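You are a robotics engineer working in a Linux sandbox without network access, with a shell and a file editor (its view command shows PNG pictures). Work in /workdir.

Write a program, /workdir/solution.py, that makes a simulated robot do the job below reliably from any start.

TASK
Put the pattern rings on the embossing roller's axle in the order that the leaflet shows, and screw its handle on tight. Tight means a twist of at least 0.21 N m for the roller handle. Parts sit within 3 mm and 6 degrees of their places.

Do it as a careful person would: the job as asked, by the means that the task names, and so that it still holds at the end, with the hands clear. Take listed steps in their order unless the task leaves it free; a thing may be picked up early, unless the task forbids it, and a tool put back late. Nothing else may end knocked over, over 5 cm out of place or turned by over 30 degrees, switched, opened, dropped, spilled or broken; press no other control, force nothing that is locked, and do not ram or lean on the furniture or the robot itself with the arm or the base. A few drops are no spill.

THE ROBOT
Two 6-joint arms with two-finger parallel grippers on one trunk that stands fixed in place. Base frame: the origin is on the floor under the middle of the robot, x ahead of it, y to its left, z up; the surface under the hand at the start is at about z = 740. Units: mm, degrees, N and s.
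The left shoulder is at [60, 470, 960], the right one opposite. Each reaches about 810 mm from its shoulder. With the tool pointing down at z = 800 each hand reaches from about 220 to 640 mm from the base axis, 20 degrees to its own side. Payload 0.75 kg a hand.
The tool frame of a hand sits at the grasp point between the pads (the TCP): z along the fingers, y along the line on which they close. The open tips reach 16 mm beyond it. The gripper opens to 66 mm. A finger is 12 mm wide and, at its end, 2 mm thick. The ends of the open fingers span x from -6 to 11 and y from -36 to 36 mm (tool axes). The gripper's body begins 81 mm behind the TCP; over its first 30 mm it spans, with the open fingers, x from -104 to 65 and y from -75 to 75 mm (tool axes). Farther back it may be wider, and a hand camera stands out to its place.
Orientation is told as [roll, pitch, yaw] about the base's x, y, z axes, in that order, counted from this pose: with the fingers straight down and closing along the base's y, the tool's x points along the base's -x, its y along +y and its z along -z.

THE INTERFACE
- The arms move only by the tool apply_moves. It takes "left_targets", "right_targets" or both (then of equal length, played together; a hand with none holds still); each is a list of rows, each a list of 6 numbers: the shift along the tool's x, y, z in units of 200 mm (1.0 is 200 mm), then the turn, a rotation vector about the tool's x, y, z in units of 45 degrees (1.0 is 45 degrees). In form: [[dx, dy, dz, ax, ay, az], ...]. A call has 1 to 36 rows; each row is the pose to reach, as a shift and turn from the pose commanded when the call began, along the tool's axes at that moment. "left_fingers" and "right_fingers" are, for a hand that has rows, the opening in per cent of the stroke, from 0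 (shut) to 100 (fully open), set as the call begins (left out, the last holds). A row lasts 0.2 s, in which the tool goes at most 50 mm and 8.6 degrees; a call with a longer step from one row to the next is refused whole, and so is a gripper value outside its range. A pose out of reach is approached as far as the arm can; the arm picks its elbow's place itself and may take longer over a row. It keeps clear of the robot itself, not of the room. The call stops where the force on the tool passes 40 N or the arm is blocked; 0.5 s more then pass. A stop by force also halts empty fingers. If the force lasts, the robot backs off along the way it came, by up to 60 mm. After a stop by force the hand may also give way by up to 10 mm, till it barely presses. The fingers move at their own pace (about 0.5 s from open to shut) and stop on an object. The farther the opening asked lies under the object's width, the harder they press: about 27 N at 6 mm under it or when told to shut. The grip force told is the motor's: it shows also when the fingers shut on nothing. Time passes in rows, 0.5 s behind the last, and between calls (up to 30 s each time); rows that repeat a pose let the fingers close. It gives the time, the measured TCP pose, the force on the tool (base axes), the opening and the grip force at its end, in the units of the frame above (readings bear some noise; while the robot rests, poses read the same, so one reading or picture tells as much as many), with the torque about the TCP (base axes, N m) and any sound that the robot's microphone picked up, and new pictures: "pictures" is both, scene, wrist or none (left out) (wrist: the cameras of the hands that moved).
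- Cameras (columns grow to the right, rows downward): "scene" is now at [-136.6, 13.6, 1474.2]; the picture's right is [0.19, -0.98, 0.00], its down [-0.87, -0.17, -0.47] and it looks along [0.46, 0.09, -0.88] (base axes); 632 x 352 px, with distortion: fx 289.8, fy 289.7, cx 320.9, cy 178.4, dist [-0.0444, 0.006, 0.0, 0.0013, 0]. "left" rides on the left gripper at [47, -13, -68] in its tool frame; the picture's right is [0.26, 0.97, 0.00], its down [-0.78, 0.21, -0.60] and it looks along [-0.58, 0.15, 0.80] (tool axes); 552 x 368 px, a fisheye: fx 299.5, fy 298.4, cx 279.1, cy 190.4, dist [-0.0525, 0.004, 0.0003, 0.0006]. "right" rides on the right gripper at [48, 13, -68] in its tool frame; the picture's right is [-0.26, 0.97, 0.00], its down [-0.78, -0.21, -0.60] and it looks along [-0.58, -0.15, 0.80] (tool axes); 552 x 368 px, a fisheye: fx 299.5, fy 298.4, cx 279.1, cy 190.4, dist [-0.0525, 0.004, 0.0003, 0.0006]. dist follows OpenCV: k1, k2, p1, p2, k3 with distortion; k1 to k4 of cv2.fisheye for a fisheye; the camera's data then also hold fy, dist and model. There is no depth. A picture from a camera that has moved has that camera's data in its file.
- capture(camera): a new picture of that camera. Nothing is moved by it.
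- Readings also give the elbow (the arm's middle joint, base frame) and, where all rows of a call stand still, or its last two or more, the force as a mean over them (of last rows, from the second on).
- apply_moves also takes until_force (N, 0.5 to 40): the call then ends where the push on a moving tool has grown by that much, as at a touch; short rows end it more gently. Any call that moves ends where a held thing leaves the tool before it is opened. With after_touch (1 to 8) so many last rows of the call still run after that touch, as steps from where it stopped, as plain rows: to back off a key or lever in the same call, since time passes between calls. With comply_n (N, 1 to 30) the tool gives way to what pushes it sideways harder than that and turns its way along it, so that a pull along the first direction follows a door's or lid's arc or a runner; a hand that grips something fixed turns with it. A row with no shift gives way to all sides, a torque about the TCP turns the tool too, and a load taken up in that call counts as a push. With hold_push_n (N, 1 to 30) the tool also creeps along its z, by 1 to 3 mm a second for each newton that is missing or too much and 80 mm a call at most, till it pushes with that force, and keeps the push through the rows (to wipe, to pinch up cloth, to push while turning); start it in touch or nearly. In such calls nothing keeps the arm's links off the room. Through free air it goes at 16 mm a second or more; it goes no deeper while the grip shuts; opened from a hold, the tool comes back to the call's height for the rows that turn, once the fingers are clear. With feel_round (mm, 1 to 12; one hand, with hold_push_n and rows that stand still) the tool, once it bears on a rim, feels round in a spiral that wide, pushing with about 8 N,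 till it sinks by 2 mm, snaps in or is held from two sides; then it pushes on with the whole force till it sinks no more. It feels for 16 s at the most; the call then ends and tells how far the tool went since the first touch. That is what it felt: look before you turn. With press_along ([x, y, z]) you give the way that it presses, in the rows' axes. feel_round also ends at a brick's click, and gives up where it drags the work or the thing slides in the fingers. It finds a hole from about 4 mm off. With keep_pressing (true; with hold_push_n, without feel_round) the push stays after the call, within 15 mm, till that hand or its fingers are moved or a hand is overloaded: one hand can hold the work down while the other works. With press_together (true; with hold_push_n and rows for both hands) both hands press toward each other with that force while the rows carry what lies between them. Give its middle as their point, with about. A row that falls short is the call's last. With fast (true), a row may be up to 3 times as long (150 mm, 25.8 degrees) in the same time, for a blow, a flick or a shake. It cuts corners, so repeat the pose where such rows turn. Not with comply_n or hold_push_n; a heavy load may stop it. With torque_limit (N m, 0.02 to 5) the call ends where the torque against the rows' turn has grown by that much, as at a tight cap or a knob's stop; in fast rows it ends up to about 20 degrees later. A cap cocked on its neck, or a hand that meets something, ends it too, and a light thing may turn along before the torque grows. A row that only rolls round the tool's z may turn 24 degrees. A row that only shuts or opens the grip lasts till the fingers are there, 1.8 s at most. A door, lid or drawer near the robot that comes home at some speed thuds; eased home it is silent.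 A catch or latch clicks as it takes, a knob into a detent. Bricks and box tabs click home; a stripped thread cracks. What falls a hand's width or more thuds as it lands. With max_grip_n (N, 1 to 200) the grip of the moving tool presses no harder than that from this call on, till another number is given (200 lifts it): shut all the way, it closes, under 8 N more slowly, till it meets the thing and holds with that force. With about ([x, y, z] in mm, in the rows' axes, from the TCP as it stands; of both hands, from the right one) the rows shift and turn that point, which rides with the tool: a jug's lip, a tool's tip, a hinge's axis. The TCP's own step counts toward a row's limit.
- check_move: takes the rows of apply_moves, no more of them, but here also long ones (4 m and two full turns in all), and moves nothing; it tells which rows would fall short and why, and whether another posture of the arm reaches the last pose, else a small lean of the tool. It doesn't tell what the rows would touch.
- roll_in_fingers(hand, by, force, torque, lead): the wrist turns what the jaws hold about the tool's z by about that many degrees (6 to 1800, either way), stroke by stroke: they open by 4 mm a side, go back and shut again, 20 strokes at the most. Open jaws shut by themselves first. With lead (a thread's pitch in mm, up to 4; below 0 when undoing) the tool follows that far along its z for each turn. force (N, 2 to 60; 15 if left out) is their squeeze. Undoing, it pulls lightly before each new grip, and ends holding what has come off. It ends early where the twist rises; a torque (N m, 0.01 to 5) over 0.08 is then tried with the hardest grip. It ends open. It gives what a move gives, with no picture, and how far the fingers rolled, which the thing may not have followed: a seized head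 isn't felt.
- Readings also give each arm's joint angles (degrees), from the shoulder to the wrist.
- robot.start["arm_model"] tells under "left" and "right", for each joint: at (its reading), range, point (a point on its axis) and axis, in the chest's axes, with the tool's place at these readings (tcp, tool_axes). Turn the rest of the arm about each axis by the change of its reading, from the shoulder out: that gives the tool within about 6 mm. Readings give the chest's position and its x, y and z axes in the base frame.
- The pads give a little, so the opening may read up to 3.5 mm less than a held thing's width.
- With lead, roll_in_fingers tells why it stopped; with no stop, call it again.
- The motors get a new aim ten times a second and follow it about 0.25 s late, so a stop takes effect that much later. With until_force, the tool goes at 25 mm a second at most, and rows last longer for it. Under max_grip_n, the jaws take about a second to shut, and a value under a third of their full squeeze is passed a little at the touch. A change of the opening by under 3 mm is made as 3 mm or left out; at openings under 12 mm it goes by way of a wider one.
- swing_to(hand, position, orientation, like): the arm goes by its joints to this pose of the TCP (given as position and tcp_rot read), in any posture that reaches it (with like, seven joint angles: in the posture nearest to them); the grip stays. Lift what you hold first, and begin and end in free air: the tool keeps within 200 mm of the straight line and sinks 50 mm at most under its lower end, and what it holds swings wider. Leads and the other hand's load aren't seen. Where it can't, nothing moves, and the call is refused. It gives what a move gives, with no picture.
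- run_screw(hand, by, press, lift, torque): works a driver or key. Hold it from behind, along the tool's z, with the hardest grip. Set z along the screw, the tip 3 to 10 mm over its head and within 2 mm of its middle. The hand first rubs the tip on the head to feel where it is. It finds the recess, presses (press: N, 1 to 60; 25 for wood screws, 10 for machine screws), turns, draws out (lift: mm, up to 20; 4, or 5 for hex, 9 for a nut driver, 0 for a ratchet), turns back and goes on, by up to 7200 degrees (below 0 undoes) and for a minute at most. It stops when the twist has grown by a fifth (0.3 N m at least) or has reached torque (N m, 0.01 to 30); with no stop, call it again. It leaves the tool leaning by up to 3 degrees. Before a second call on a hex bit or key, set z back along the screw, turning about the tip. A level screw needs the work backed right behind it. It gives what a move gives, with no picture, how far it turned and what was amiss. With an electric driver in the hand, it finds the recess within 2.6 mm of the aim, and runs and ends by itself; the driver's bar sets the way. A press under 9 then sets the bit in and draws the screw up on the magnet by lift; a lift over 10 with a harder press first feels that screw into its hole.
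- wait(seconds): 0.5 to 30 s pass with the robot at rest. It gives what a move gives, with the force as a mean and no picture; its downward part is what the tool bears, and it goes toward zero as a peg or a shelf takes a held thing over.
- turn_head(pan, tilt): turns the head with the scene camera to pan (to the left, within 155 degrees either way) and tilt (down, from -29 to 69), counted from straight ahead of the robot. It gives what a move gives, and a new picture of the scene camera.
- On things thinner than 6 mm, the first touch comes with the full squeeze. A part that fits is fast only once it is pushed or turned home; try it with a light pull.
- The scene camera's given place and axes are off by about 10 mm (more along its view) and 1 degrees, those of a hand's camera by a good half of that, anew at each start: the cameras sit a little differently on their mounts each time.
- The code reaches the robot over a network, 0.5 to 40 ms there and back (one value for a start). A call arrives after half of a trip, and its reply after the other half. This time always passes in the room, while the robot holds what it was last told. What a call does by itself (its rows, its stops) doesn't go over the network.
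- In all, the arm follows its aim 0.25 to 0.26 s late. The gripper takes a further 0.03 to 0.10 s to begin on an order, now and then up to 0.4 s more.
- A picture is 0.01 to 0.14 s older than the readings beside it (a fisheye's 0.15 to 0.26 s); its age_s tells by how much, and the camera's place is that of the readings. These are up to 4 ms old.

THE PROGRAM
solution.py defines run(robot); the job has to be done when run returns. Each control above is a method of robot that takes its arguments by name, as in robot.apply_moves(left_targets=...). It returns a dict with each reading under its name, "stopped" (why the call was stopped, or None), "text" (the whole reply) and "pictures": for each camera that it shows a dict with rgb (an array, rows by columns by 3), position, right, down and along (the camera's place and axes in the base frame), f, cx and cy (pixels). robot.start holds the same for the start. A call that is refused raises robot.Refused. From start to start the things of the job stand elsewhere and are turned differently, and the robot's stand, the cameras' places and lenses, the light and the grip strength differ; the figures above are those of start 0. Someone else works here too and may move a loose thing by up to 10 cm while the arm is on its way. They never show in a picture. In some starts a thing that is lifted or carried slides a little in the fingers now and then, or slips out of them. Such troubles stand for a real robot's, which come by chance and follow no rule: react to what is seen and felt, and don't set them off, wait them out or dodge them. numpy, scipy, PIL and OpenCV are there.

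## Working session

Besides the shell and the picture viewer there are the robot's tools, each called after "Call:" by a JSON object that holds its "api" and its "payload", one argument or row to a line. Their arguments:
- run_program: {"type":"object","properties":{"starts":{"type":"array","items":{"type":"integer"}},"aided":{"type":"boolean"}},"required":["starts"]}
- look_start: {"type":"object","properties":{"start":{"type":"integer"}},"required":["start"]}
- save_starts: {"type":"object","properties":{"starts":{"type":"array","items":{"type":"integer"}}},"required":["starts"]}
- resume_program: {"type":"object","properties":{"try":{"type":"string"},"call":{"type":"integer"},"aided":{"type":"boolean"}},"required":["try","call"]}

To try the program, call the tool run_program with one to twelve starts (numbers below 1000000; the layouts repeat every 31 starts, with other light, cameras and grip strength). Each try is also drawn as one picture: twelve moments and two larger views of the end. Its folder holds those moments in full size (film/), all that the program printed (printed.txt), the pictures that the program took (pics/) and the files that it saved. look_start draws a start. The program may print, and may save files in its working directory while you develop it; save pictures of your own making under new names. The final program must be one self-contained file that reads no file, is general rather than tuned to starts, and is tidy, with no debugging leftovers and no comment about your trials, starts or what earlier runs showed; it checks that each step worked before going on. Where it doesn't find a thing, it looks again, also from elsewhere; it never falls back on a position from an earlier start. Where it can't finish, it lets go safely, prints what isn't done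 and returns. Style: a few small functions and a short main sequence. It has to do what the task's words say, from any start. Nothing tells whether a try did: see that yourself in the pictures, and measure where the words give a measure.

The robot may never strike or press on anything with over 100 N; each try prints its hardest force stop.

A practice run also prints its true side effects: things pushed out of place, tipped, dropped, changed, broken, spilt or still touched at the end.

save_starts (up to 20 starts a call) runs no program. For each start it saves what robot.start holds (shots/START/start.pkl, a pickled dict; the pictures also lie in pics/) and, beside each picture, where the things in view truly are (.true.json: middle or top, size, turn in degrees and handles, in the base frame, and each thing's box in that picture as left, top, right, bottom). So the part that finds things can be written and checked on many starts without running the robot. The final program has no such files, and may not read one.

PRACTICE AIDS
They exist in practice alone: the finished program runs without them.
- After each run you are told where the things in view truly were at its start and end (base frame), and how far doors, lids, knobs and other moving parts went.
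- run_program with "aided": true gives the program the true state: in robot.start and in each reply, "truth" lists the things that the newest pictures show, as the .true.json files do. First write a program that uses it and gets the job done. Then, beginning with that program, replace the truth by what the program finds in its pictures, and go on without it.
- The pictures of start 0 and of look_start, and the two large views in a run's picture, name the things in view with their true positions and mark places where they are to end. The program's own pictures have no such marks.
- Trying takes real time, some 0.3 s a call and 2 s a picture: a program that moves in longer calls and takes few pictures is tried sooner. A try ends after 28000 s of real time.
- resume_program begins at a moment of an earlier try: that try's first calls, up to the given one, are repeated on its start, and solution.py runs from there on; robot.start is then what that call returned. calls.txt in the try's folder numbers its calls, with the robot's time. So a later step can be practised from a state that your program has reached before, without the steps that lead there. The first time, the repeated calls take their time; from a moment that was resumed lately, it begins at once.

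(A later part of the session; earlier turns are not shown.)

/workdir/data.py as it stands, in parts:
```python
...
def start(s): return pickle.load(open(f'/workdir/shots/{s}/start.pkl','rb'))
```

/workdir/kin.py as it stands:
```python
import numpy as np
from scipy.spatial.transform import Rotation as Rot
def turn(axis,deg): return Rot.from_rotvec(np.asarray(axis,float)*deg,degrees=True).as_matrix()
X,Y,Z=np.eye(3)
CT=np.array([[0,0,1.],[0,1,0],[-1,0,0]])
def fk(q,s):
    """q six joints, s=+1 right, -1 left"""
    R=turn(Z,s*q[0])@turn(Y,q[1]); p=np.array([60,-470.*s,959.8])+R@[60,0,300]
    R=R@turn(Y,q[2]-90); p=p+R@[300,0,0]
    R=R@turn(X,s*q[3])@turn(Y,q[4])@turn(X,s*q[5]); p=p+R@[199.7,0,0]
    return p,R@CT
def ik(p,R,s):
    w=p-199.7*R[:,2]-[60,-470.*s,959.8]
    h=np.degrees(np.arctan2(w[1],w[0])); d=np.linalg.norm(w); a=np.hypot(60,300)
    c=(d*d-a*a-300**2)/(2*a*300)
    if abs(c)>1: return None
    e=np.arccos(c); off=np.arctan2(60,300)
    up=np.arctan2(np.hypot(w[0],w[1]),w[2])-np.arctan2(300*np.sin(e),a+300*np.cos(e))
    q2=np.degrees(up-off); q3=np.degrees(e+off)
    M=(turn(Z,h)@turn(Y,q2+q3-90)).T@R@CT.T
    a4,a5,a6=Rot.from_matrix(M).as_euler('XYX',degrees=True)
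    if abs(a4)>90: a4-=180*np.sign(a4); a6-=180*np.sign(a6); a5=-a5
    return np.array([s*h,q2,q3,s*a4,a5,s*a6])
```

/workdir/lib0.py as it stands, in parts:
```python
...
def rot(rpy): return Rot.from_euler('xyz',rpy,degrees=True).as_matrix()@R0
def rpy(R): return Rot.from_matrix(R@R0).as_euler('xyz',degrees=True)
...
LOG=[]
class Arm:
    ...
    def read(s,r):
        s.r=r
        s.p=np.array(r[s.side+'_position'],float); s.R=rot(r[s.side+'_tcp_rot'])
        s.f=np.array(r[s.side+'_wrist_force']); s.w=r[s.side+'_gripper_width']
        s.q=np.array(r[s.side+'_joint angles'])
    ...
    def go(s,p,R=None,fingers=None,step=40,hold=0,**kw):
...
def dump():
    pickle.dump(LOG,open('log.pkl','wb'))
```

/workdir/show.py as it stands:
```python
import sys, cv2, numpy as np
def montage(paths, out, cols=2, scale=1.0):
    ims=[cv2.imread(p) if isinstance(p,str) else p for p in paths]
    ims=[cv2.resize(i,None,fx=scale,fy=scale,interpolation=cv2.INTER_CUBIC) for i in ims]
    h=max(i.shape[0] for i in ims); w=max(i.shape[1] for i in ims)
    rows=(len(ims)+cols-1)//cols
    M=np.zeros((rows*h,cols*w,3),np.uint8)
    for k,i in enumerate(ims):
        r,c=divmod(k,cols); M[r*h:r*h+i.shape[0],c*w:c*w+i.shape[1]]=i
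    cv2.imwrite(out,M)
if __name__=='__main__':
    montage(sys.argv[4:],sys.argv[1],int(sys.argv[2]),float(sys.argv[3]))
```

```bash
cd /workdir; cd runs/005_start10/pics; python3 ../../../show.py ../../../v/a.png 2 1.7 006_left.png 007_right.png 008_right.png 089_left.png 094_right.png 095_right.png; python3 ../../../show.py ../../../v/b.png 2 1.7 099_right.png 101_right.png 102_right.png 091_right.png
cd /workdir; python3 - <<'EOF'
import re
from kin import *
from lib0 import *
for line in open('runs/005_start10/printed.txt'):
    if ' cmd ' not in line: continue
    a=[np.array(x.split(),float) for x in re.findall(r'\[([^\]]*)\]',line)]
    s=-1 if line.startswith('left') else 1
    qc=ik(a[0],rot(a[1]),s); q=ik(a[2],rot(a[3]),s)
    print(s,qc,q-qc,a[4])
EOF
```

```text
1 [ 30.26 -15.39 108.31   0.    87.08  -0.  ] [ 0.21  0.81 -0.95  0.3   0.93  0.16] [4.9 2.3 1.6]
-1 [ 35.31 -12.33 105.39  -0.    86.94   0.  ] [-0.32  1.22 -1.49  0.19  1.47 -0.31] [ 5.8 -4.   3.1]
-1 [50.44 28.87 64.69 -0.   56.44  0.  ] [ 0.07 -0.17  0.44 -0.    1.53  0.01] [-6.   7.2 -1.1]
-1 [50.44 29.78 69.9  -0.   50.32  0.  ] [ 0.05  0.   -0.88  0.01  1.57  0.16] [ 1.2 -0.7  2.8]
1 [ 51.63 -22.45 134.67  -0.02  12.78   0.02] [-0.26 -0.5  -0.86  1.2   1.97 -1.24] [0.5 0.2 2.3]
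1 [ 51.63  -1.06 126.58   0.38  -0.52  -0.37] [-0.18 -0.95  0.19  4.46  1.96 -4.55] [-3.1 -3.2  1.6]
-1 [50.44 29.05 66.3  -0.   54.65  0.  ] [ 0.06  0.77 -0.05  0.19  1.08 -0.02] [-4.   4.5 -2.5]
-1 [50.26 29.34 65.82  0.11 54.84 -0.22] [ 0.29  0.51 -0.31 -0.07  1.2   0.33] [-6.6  7.  -2.9]
-1 [50.09 29.63 65.33  0.22 55.04 -0.43] [ 0.17  0.21 -0.09  0.11  1.18  0.12] [-6.8  8.1 -2.6]
-1 [49.91 29.93 64.83  0.32 55.24 -0.64] [0.17 0.12 0.03 0.1  1.04 0.13] [-6.9  8.3 -3.4]
-1 [49.74 30.23 64.33  0.43 55.44 -0.85] [ 0.25  0.22 -0.07 -0.07  1.05  0.29] [-7.1  8.6 -2.8]
-1 [49.56 30.54 63.82  0.53 55.65 -1.06] [ 0.21  0.28 -0.17  0.01  1.1   0.13] [-7.5  8.7 -1.6]
-1 [49.39 30.84 63.3   0.63 55.86 -1.27] [0.16 0.16 0.07 0.03 0.97 0.07] [-7.2  9.2 -2.8]
-1 [49.56 30.54 63.82  0.53 55.65 -1.06] [-0.    0.48 -0.49  0.13  1.22 -0.13] [-1.6  1.7  0.5]
-1 [49.74 30.23 64.33  0.43 55.44 -0.85] [-0.14  0.79 -0.99  0.16  1.41 -0.17] [ 2.2 -2.4  2. ]
-1 [49.91 29.93 64.83  0.32 55.24 -0.64] [-0.12  1.08 -1.13  0.26  1.56 -0.22] [ 5.1 -5.2  2. ]
-1 [50.09 29.63 65.33  0.22 55.04 -0.43] [-0.17  1.47 -1.63  0.24  1.86 -0.16] [ 5.8 -6.1  2.5]
-1 [50.26 29.34 65.82  0.11 54.84 -0.22] [-0.19  1.69 -1.21  0.26  1.62 -0.19] [ 8.2 -8.8  1.8]
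-1 [50.44 29.05 66.3  -0.   54.65  0.  ] [-0.11  1.98 -1.14  0.22  1.56 -0.1 ] [  9.4 -10.1   1.5]
-1 [50.62 28.76 66.78 -0.11 54.46  0.22] [-0.25  2.01 -1.32  0.31  1.71 -0.28] [  8.4 -10.4   1.6]
-1 [50.8  28.47 67.26 -0.22 54.27  0.44] [-0.19  1.85 -1.07  0.35  1.51 -0.33] [ 8.6 -9.7  1.8]
-1 [50.98 28.19 67.73 -0.33 54.09  0.66] [-0.11  1.94 -1.05  0.31  1.41 -0.23] [  8.1 -10.4   0.3]
-1 [51.16 27.91 68.19 -0.44 53.9   0.88] [-0.18  1.94 -1.14  0.36  1.5  -0.32] [ 9.3 -9.8  2. ]
-1 [51.34 27.63 68.65 -0.56 53.73  1.11] [-0.19  1.83 -0.96  0.38  1.42 -0.34] [  8.8 -10.    1.9]
-1 [51.16 27.91 68.19 -0.44 53.9   0.88] [-0.04  1.54 -0.49  0.34  1.25 -0.27] [ 4.6 -5.7 -0.7]
-1 [50.98 28.19 67.73 -0.33 54.09  0.66] [ 0.16  1.3  -0.19  0.22  1.08 -0.03] [-2.2  2.4 -4.2]
-1 [50.8  28.47 67.26 -0.22 54.27  0.44] [0.17 0.94 0.1  0.08 0.97 0.05] [-3.5  3.5 -3.5]
-1 [50.62 28.76 66.78 -0.11 54.46  0.22] [ 0.22  0.66 -0.16  0.03  1.2   0.12] [-5.6  5.7 -3.3]
-1 [50.44 29.05 66.3  -0.   54.65  0.  ] [ 0.19  0.41 -0.08  0.04  1.17  0.09] [-5.8  7.  -2.9]
-1 [50.29 28.7  66.88  0.09 54.42 -0.18] [ 0.21  0.73 -0.67  0.03  1.44  0.12] [-0.5 -0.2 -0.2]
-1 [50.14 28.35 67.46  0.18 54.19 -0.36] [ 0.24  1.06 -1.06  0.07  1.5   0.2 ] [ 5.  -5.9  2.3]
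-1 [50.   28.01 68.02  0.27 53.97 -0.55] [ 0.2   1.39 -1.03  0.08  1.44  0.16] [ 5.1 -6.7  2.2]
-1 [49.85 27.67 68.58  0.37 53.75 -0.73] [ 0.15  1.68 -1.22  0.11  1.54  0.11] [ 6.5 -8.7  1.7]
-1 [49.69 27.33 69.14  0.46 53.53 -0.92] [ 0.2   1.95 -1.3   0.    1.65  0.12] [  8.2 -10.6   1.6]
-1 [49.54 27.   69.68  0.56 53.32 -1.11] [ 0.19  2.11 -1.43 -0.    1.72  0.11] [ 8.9 -9.7  0.8]
-1 [49.69 27.33 69.14  0.46 53.53 -0.92] [ 0.05  1.62 -0.74  0.08  1.52 -0.06] [ 3.8 -4.2 -0.1]
-1 [49.85 27.67 68.58  0.37 53.75 -0.73] [-0.16  1.32 -0.37  0.28  1.35 -0.27] [-2.2  2.5 -3.1]
-1 [50.   28.01 68.02  0.27 53.97 -0.55] [-0.21  0.87  0.01  0.32  1.02 -0.34] [-3.9  5.4 -3.9]
-1 [50.14 28.35 67.46  0.18 54.19 -0.36] [-0.22  0.62 -0.36  0.28  1.25 -0.22] [-5.9  6.4 -1.3]
-1 [50.29 28.7  66.88  0.09 54.42 -0.18] [-0.24  0.19 -0.11  0.3   1.12 -0.26] [-6.   8.3 -2.4]
-1 [50.44 29.05 66.3  -0.   54.65  0.  ] [-0.13  0.24 -0.2   0.24  1.16 -0.12] [-6.5  7.9 -2.4]
-1 [50.59 29.4  65.72 -0.09 54.88  0.18] [-0.2   0.14 -0.1   0.28  1.17 -0.21] [-6.8  8.6 -2.4]
-1 [50.73 29.76 65.12 -0.18 55.12  0.36] [-0.18  0.24 -0.13  0.33  1.08 -0.31] [-4.9  7.3 -2.9]
-1 [50.88 30.12 64.52 -0.27 55.36  0.53] [-0.17  0.11  0.09  0.33  1.   -0.3 ] [-6.   8.6 -3.5]
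-1 [51.02 30.48 63.91 -0.35 55.61  0.7 ] [-0.15  0.16 -0.03  0.32  1.07 -0.27] [-6.4  9.5 -2.2]
-1 [51.16 30.85 63.29 -0.44 55.86  0.87] [-0.2   0.12  0.08  0.35  1.   -0.33] [-7.4  9.2 -2.7]
-1 [51.02 30.48 63.91 -0.35 55.61  0.7 ] [-0.06  0.59 -0.66  0.27  1.27 -0.17] [ 0.5 -1.3  0.9]
-1 [50.88 30.12 64.52 -0.27 55.36  0.53] [ 0.07  1.01 -1.19  0.19  1.57 -0.01] [ 4.1 -5.2  2. ]
-1 [50.73 29.76 65.12 -0.18 55.12  0.36] [ 0.28  1.3  -1.3   0.01  1.6   0.19] [ 5.3 -7.3  2.5]
-1 [50.59 29.4  65.72 -0.09 54.88  0.18] [ 0.17  1.65 -1.09  0.06  1.54  0.07] [ 8.5 -9.8  1.9]
-1 [50.44 29.05 66.3  -0.   54.65  0.  ] [ 0.29  1.89 -0.91 -0.01  1.42  0.21] [  8.1 -10.7   1.8]
-1 [50.44 29.01 65.99 -0.   55.    0.  ] [ 0.17  1.97 -0.79  0.06  1.22  0.06] [ 5.  -8.5 -1.4]
-1 [50.44 28.97 65.67 -0.   55.36  0.  ] [ 0.18  1.93 -0.36  0.05  1.13  0.08] [ 1.  -1.5 -3. ]
-1 [50.44 28.93 65.35 -0.   55.72  0.  ] [ 0.19  1.93 -0.08  0.05  1.04  0.09] [ 1.1  0.  -4.5]
-1 [50.44 28.9  65.02 -0.   56.08  0.  ] [ 0.18  1.98 -0.06  0.05  1.08  0.08] [ 0.5  0.3 -4.8]
-1 [50.44 28.87 64.69 -0.   56.44  0.  ] [0.19 1.88 0.11 0.05 0.91 0.09] [ 1.  -0.1 -4.9]
-1 [50.44 28.84 64.35 -0.   56.81  0.  ] [ 0.12  1.94 -0.03  0.2   0.99 -0.05] [ 1.  -0.1 -4.5]
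-1 [50.44 28.87 64.69 -0.   56.44  0.  ] [ 0.12  1.93 -0.5   0.2   1.47 -0.05] [ 1.9 -1.9 -2.7]
-1 [50.44 28.9  65.02 -0.   56.08  0.  ] [ 0.12  1.81 -0.71  0.21  1.49 -0.06] [ 4.3 -6.3  0.5]
-1 [50.44 28.93 65.35 -0.   55.72  0.  ] [ 0.1   1.79 -1.06  0.21  1.47 -0.08] [  7.7 -10.1   1.3]
-1 [50.44 28.97 65.67 -0.   55.36  0.  ] [ 0.11  1.8  -1.31  0.21  1.61 -0.07] [ 8.2 -9.4  0.6]
-1 [50.44 29.01 65.99 -0.   55.    0.  ] [ 0.09  1.69 -1.    0.22  1.51 -0.1 ] [ 6.5 -9.2  1.6]
-1 [50.44 29.05 66.3  -0.   54.65  0.  ] [ 0.12  1.64 -1.26  0.08  1.62  0.01] [ 6.  -8.4  1.5]
-1 [50.44 29.09 66.62 -0.   54.29  0.  ] [ 0.13  1.53 -1.14  0.08  1.51  0.01] [ 6.8 -8.6  1.5]
-1 [50.44 29.14 66.92 -0.   53.94  0.  ] [ 0.14  1.53 -1.29  0.02  1.67  0.14] [ 5.6 -7.7  1.4]
-1 [50.44 29.19 67.22 -0.   53.59  0.  ] [ 0.12  1.45 -1.22  0.03  1.58  0.12] [ 5.6 -8.2  1.9]
-1 [50.44 29.24 67.52 -0.   53.24  0.  ] [ 0.11  1.35 -1.05  0.16  1.6   0.04] [ 6.3 -6.8  2.2]
-1 [50.44 29.29 67.82 -0.   52.89  0.  ] [ 0.08  1.26 -0.86  0.17  1.5   0.01] [ 6.7 -8.3  1.8]
-1 [50.44 29.24 67.52 -0.   53.24  0.  ] [ 0.09  1.3  -0.54  0.17  1.14  0.02] [ 2.5 -2.9 -0.6]
-1 [50.44 29.19 67.22 -0.   53.59  0.  ] [ 0.09  1.37 -0.32  0.17  1.05  0.02] [ 1.6 -0.7 -1.6]
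-1 [50.44 29.14 66.92 -0.   53.94  0.  ] [ 0.09  1.44 -0.14  0.17  1.11  0.02] [-1.1  1.5 -3.9]
-1 [50.44 29.09 66.62 -0.   54.29  0.  ] [ 0.08  1.45 -0.11  0.17  1.06  0.01] [-1.8  1.7 -3.6]
-1 [50.44 29.05 66.3  -0.   54.65  0.  ] [ 0.1   1.54 -0.07  0.16  1.04  0.03] [-1.1  1.4 -3.6]
-1 [50.44 29.78 69.9  -0.   50.32  0.  ] [ 0.04  0.69 -0.53  0.28  1.14 -0.02] [ 4.3 -6.2  1.4]
-1 [50.44 29.78 69.9  -0.   50.32  0.  ] [ 0.04  0.66 -0.46  0.21  1.1  -0.06] [-1.1  0.3 -0.8]
-1 [50.44 29.78 69.9  -0.   50.32  0.  ] [ 0.07  0.67 -0.43  0.06  1.06  0.05] [ 2.6 -2.1  1.4]
-1 [50.44 28.87 64.69 -0.   56.44  0.  ] [0.12 1.54 0.24 0.09 0.92 0.  ] [-0.3 -0.1 -3.5]
-1 [ 35.31 -12.33 105.39  -0.    86.94   0.  ] [-0.11  1.07 -1.21  0.2   0.64 -0.41] [ 4.7 -3.7  1.5]
1 [ 51.63  17.62 101.14  -0.01  16.24   0.01] [-0.03 -0.62  0.76  0.7   0.47 -0.67] [-3.1 -4.8  0.1]
1 [51.63 25.22 88.86 -0.01 20.92  0.01] [-0.07 -0.42  0.67  0.51  0.45 -0.36] [-3.9 -5.5 -0.3]
1 [ 51.63  -1.06 126.58   0.38  -0.52  -0.37] [-0.12  0.98 -0.98  0.08  1.6  -0.01] [ 3.9  3.6 -1.8]
1 [ 43.88   4.07 106.44   0.    69.49 -46.12] [-0.3  -0.32  0.04  0.52  0.64 -0.18] [-2.7 -3.8 -0.5]
1 [ 43.88  18.69 117.11   0.    44.2  -46.12] [-0.23 -0.97 -0.45  0.49  1.5  -0.47] [1.  0.1 2.9]
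1 [ 43.88  18.69 117.11   0.    44.2   43.88] [-0.06 -0.58 -0.07  0.2   0.65 -0.8 ] [1.4 0.4 1.8]
1 [ 43.88  18.69 117.11  -0.    44.2  133.88] [-0.07 -0.48 -0.15  0.28  0.99 -0.77] [-0.4 -0.6  0.6]
1 [ 43.88   4.07 106.44   0.    69.49 133.88] [-0.07  0.95  0.01  0.33  0.54 -0.67] [-0.9  0.8 -2.7]
```

View /workdir/v/a.png

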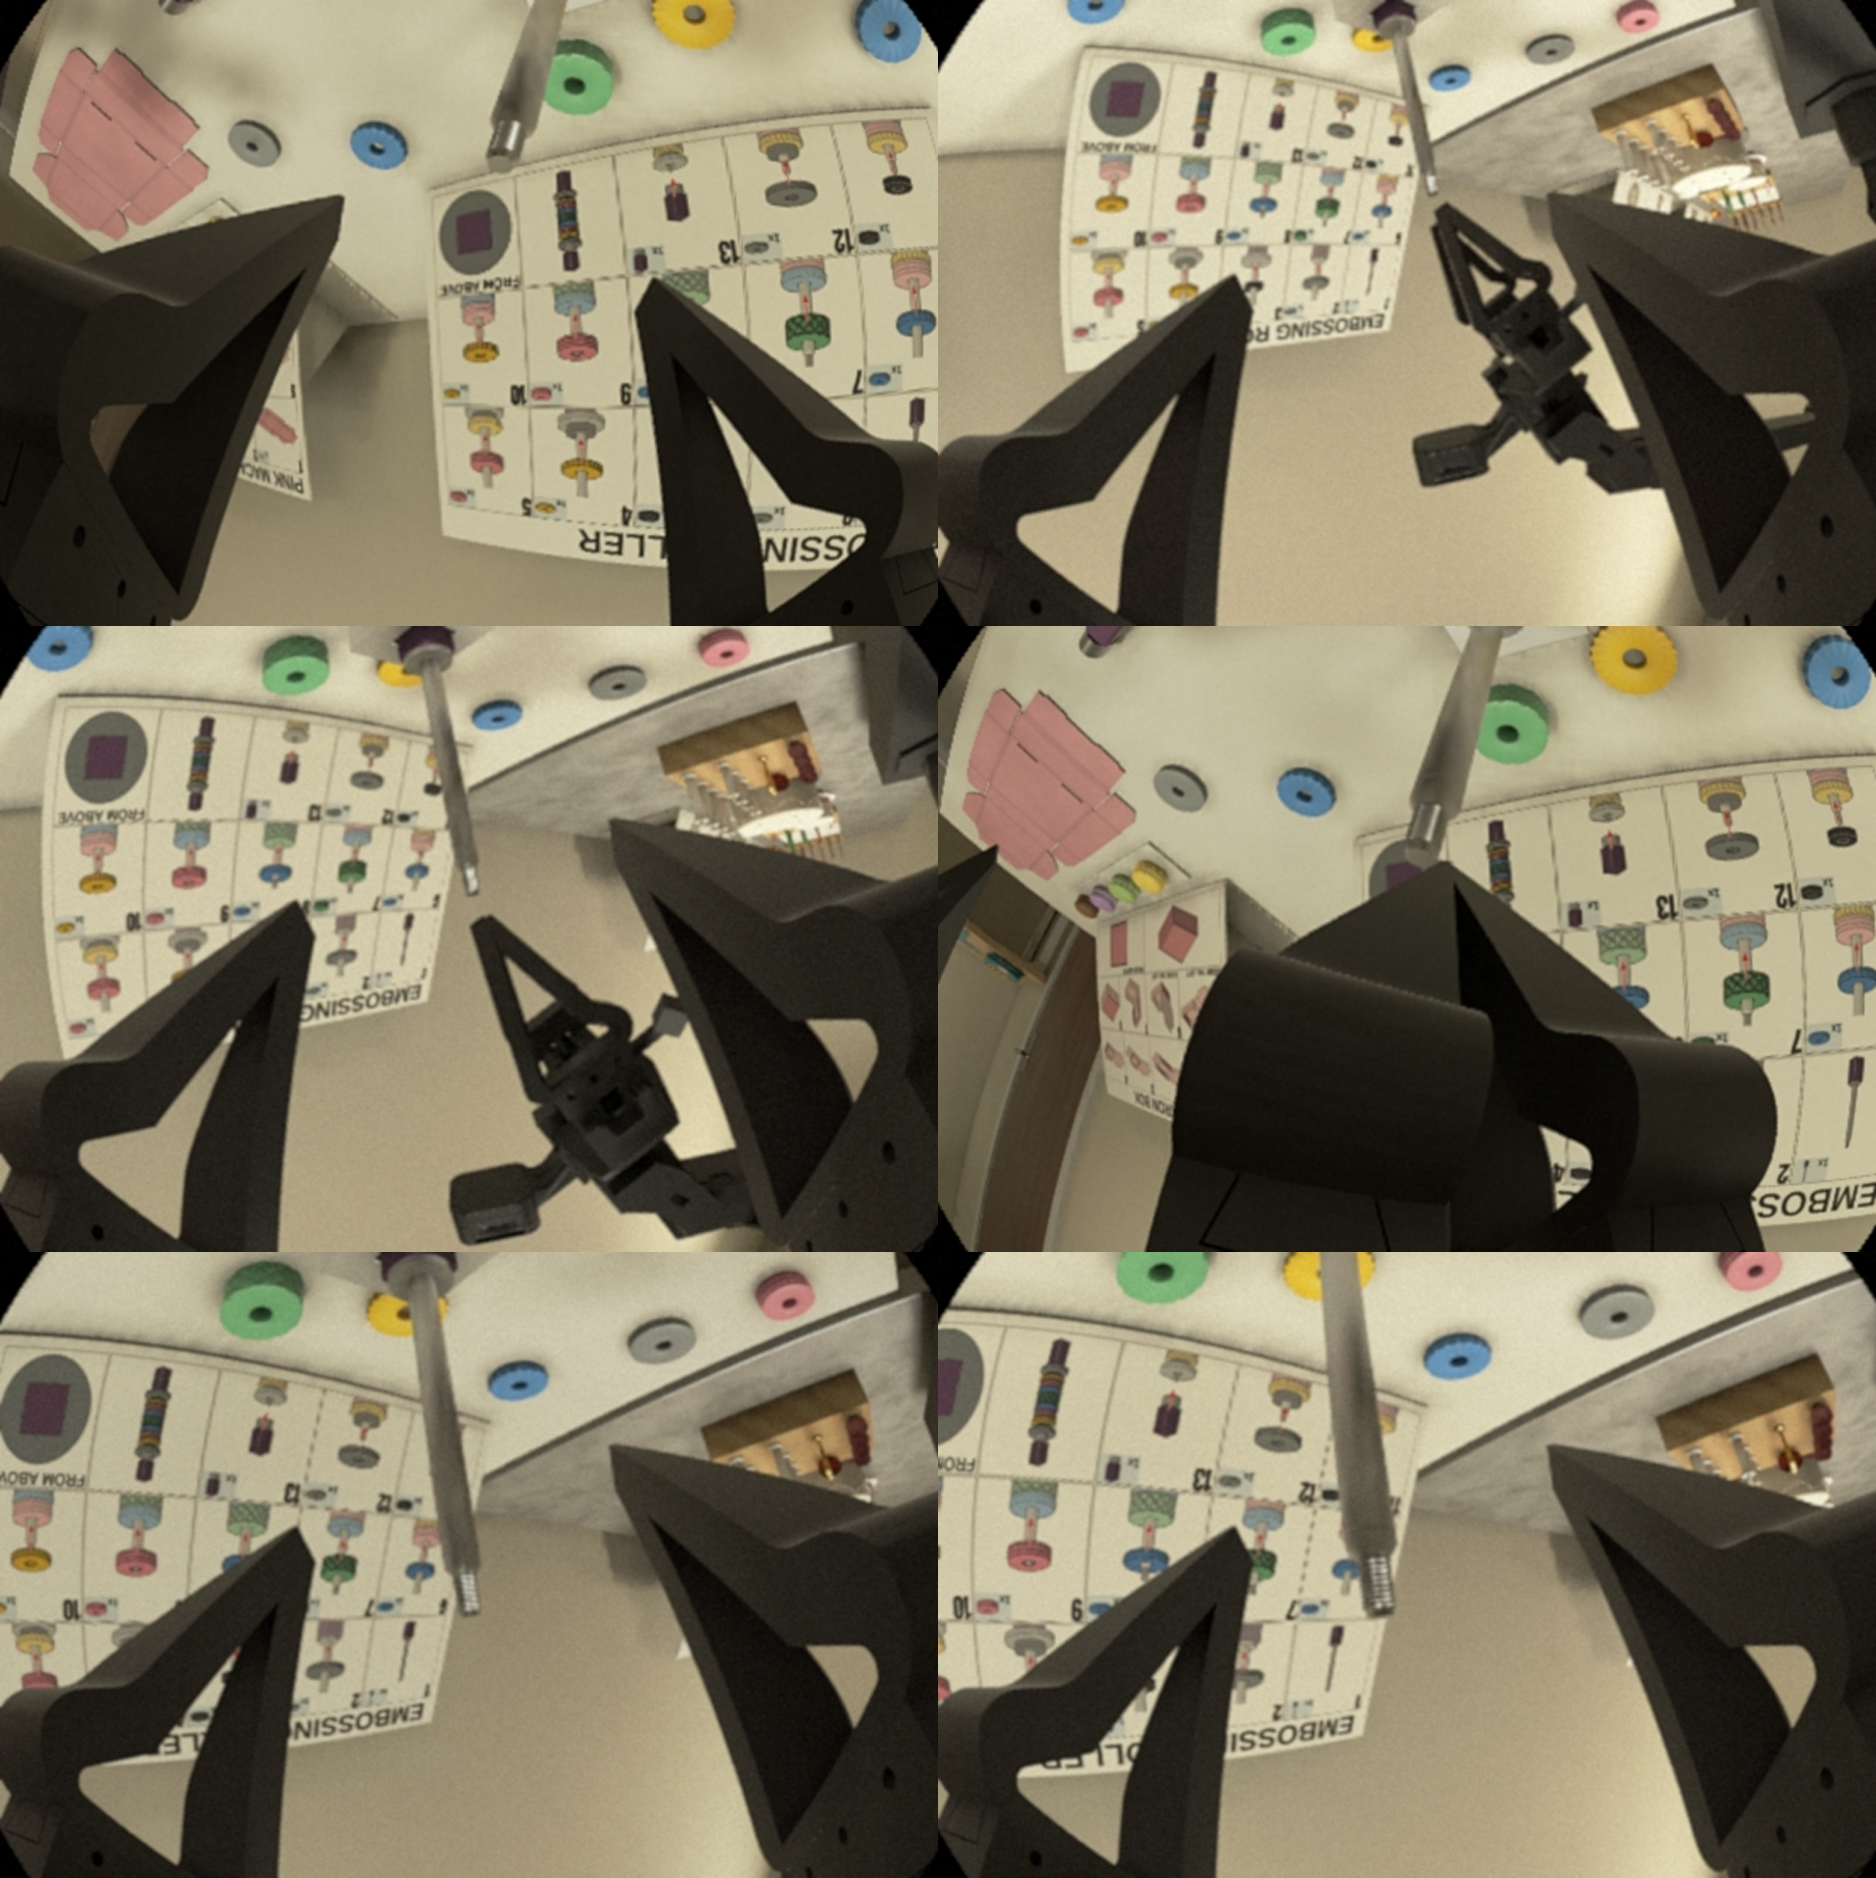

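View /workdir/v/b.png

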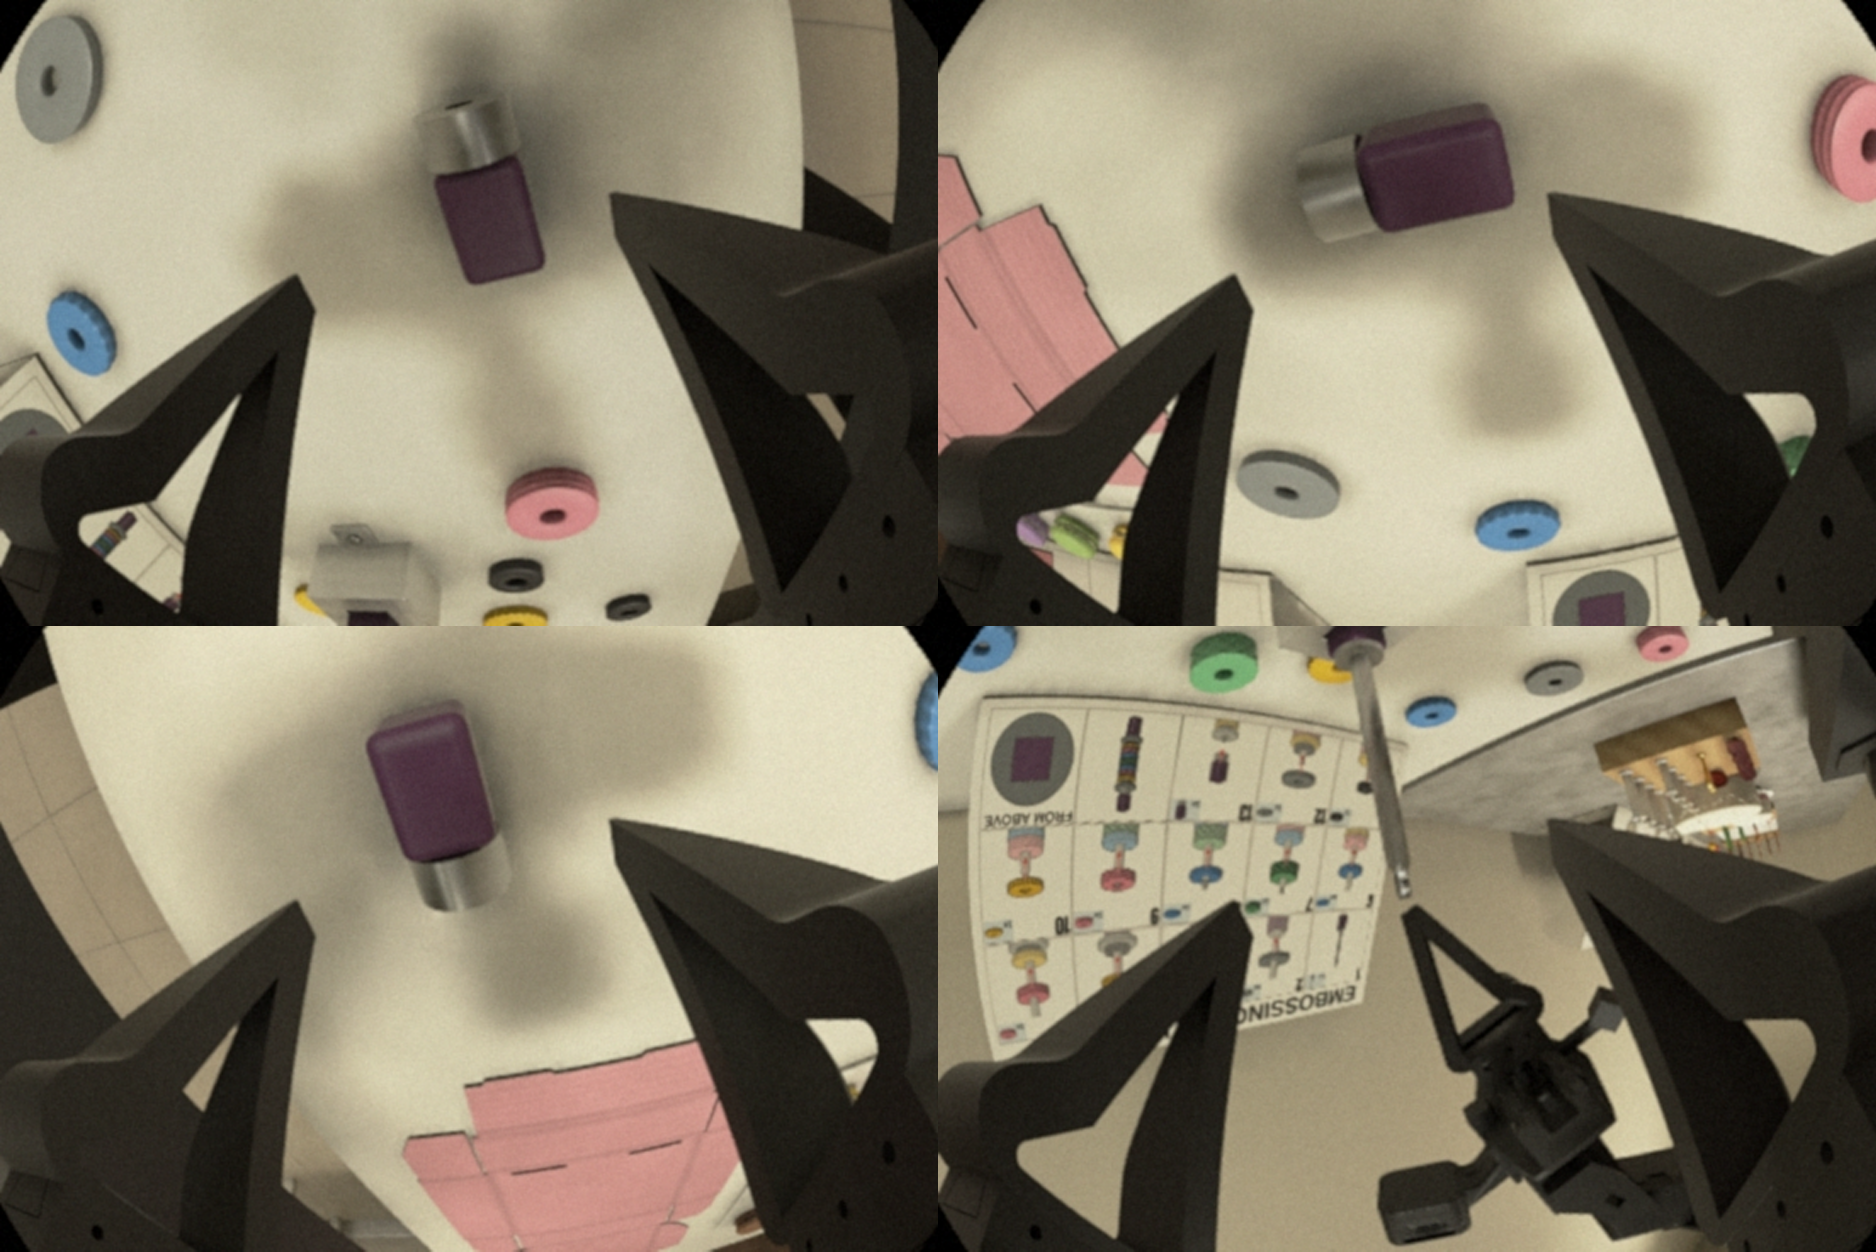

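```bash
cd /workdir; python3 -c "import torch" ; python3 -c "import sklearn"; python3 -c "import matplotlib; print('mpl')"; python3 -c "import mujoco"; python3 --version; cat > e3.py <<'EOF'
SH={'left':np.array([60,470.]),'right':np.array([60,-470.])}
def lean(side,xy,tilt,dh=0):
    d=np.array(xy[:2])-SH[side]
    return rot([0,-tilt,np.degrees(np.arctan2(d[1],d[0]))+dh])
def run(robot):
    L=Arm(robot,'left'); Rr=Arm(robot,'right')
    things=robot.start['truth']; LOG.append(robot.start)
    for A,y in((Rr,-400),(L,400)):
        p=np.array([300,y,1050.]); R=lean(A.side,p,0)
        r=robot.swing_to(hand=A.side,position=list(p),orientation=list(rpy(R))); A.read(r); A.cp=p; A.cR=R
        print('swing',A.side,A.p,rpy(A.R),rpy(R),A.f)
    r=robot.turn_head(pan=0,tilt=52); LOG.append(r)
    things=r['truth']
    ax=np.array([t for t in things if t['name']=='roller axle'][0]['centre']); top=np.r_[ax[:2],942]
    for A,y in((Rr,-400),(L,400)):
        sg=np.sign(y); n=0
        for t in things:
            c=np.array(t['centre'])
            if not t['name'].endswith(' ring') or (c[1]-ax[1])*sg<40 or np.linalg.norm(c[:2]-SH[A.side])>670: continue
            n+=1
            if n>4: break
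            R=lean(A.side,c,30)
            A.go(np.r_[c[:2],900],R)
            A.go(np.r_[c[:2],850],R,pictures='wrist')
            A.go(np.r_[c[:2],790],R,pictures='wrist')
            A.go(np.r_[c[:2],900],R)
        if np.linalg.norm(ax[:2]-SH[A.side])<668:
            A.go(np.r_[A.cp[:2],1000],A.cR)
            R=lean(A.side,ax,33); hd=np.r_[(ax[:2]-SH[A.side])/np.linalg.norm(ax[:2]-SH[A.side]),0]
            A.go(top-hd*110+[0,0,50],R,pictures='wrist')
            A.go(top-hd*50+[0,0,40],R,pictures='wrist')
            A.go(top+[0,0,30],R,pictures='wrist')
            A.go(top-hd*110+[0,0,50],R)
        p=np.array([300,y,1050.]); A.go(p,lean(A.side,p,0))
    dump()
EOF
cat lib0.py e3.py > solution.py
```

```text
Python 3.13.15Traceback (most recent call last):
  File "<string>", line 1, in <module>
    import torch
ModuleNotFoundError: No module named 'torch'
Traceback (most recent call last):
  File "<string>", line 1, in <module>
    import sklearn
ModuleNotFoundError: No module named 'sklearn'
Traceback (most recent call last):
  File "<string>", line 1, in <module>
    import matplotlib; print('mpl')
    ^^^^^^^^^^^^^^^^^
ModuleNotFoundError: No module named 'matplotlib'
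```

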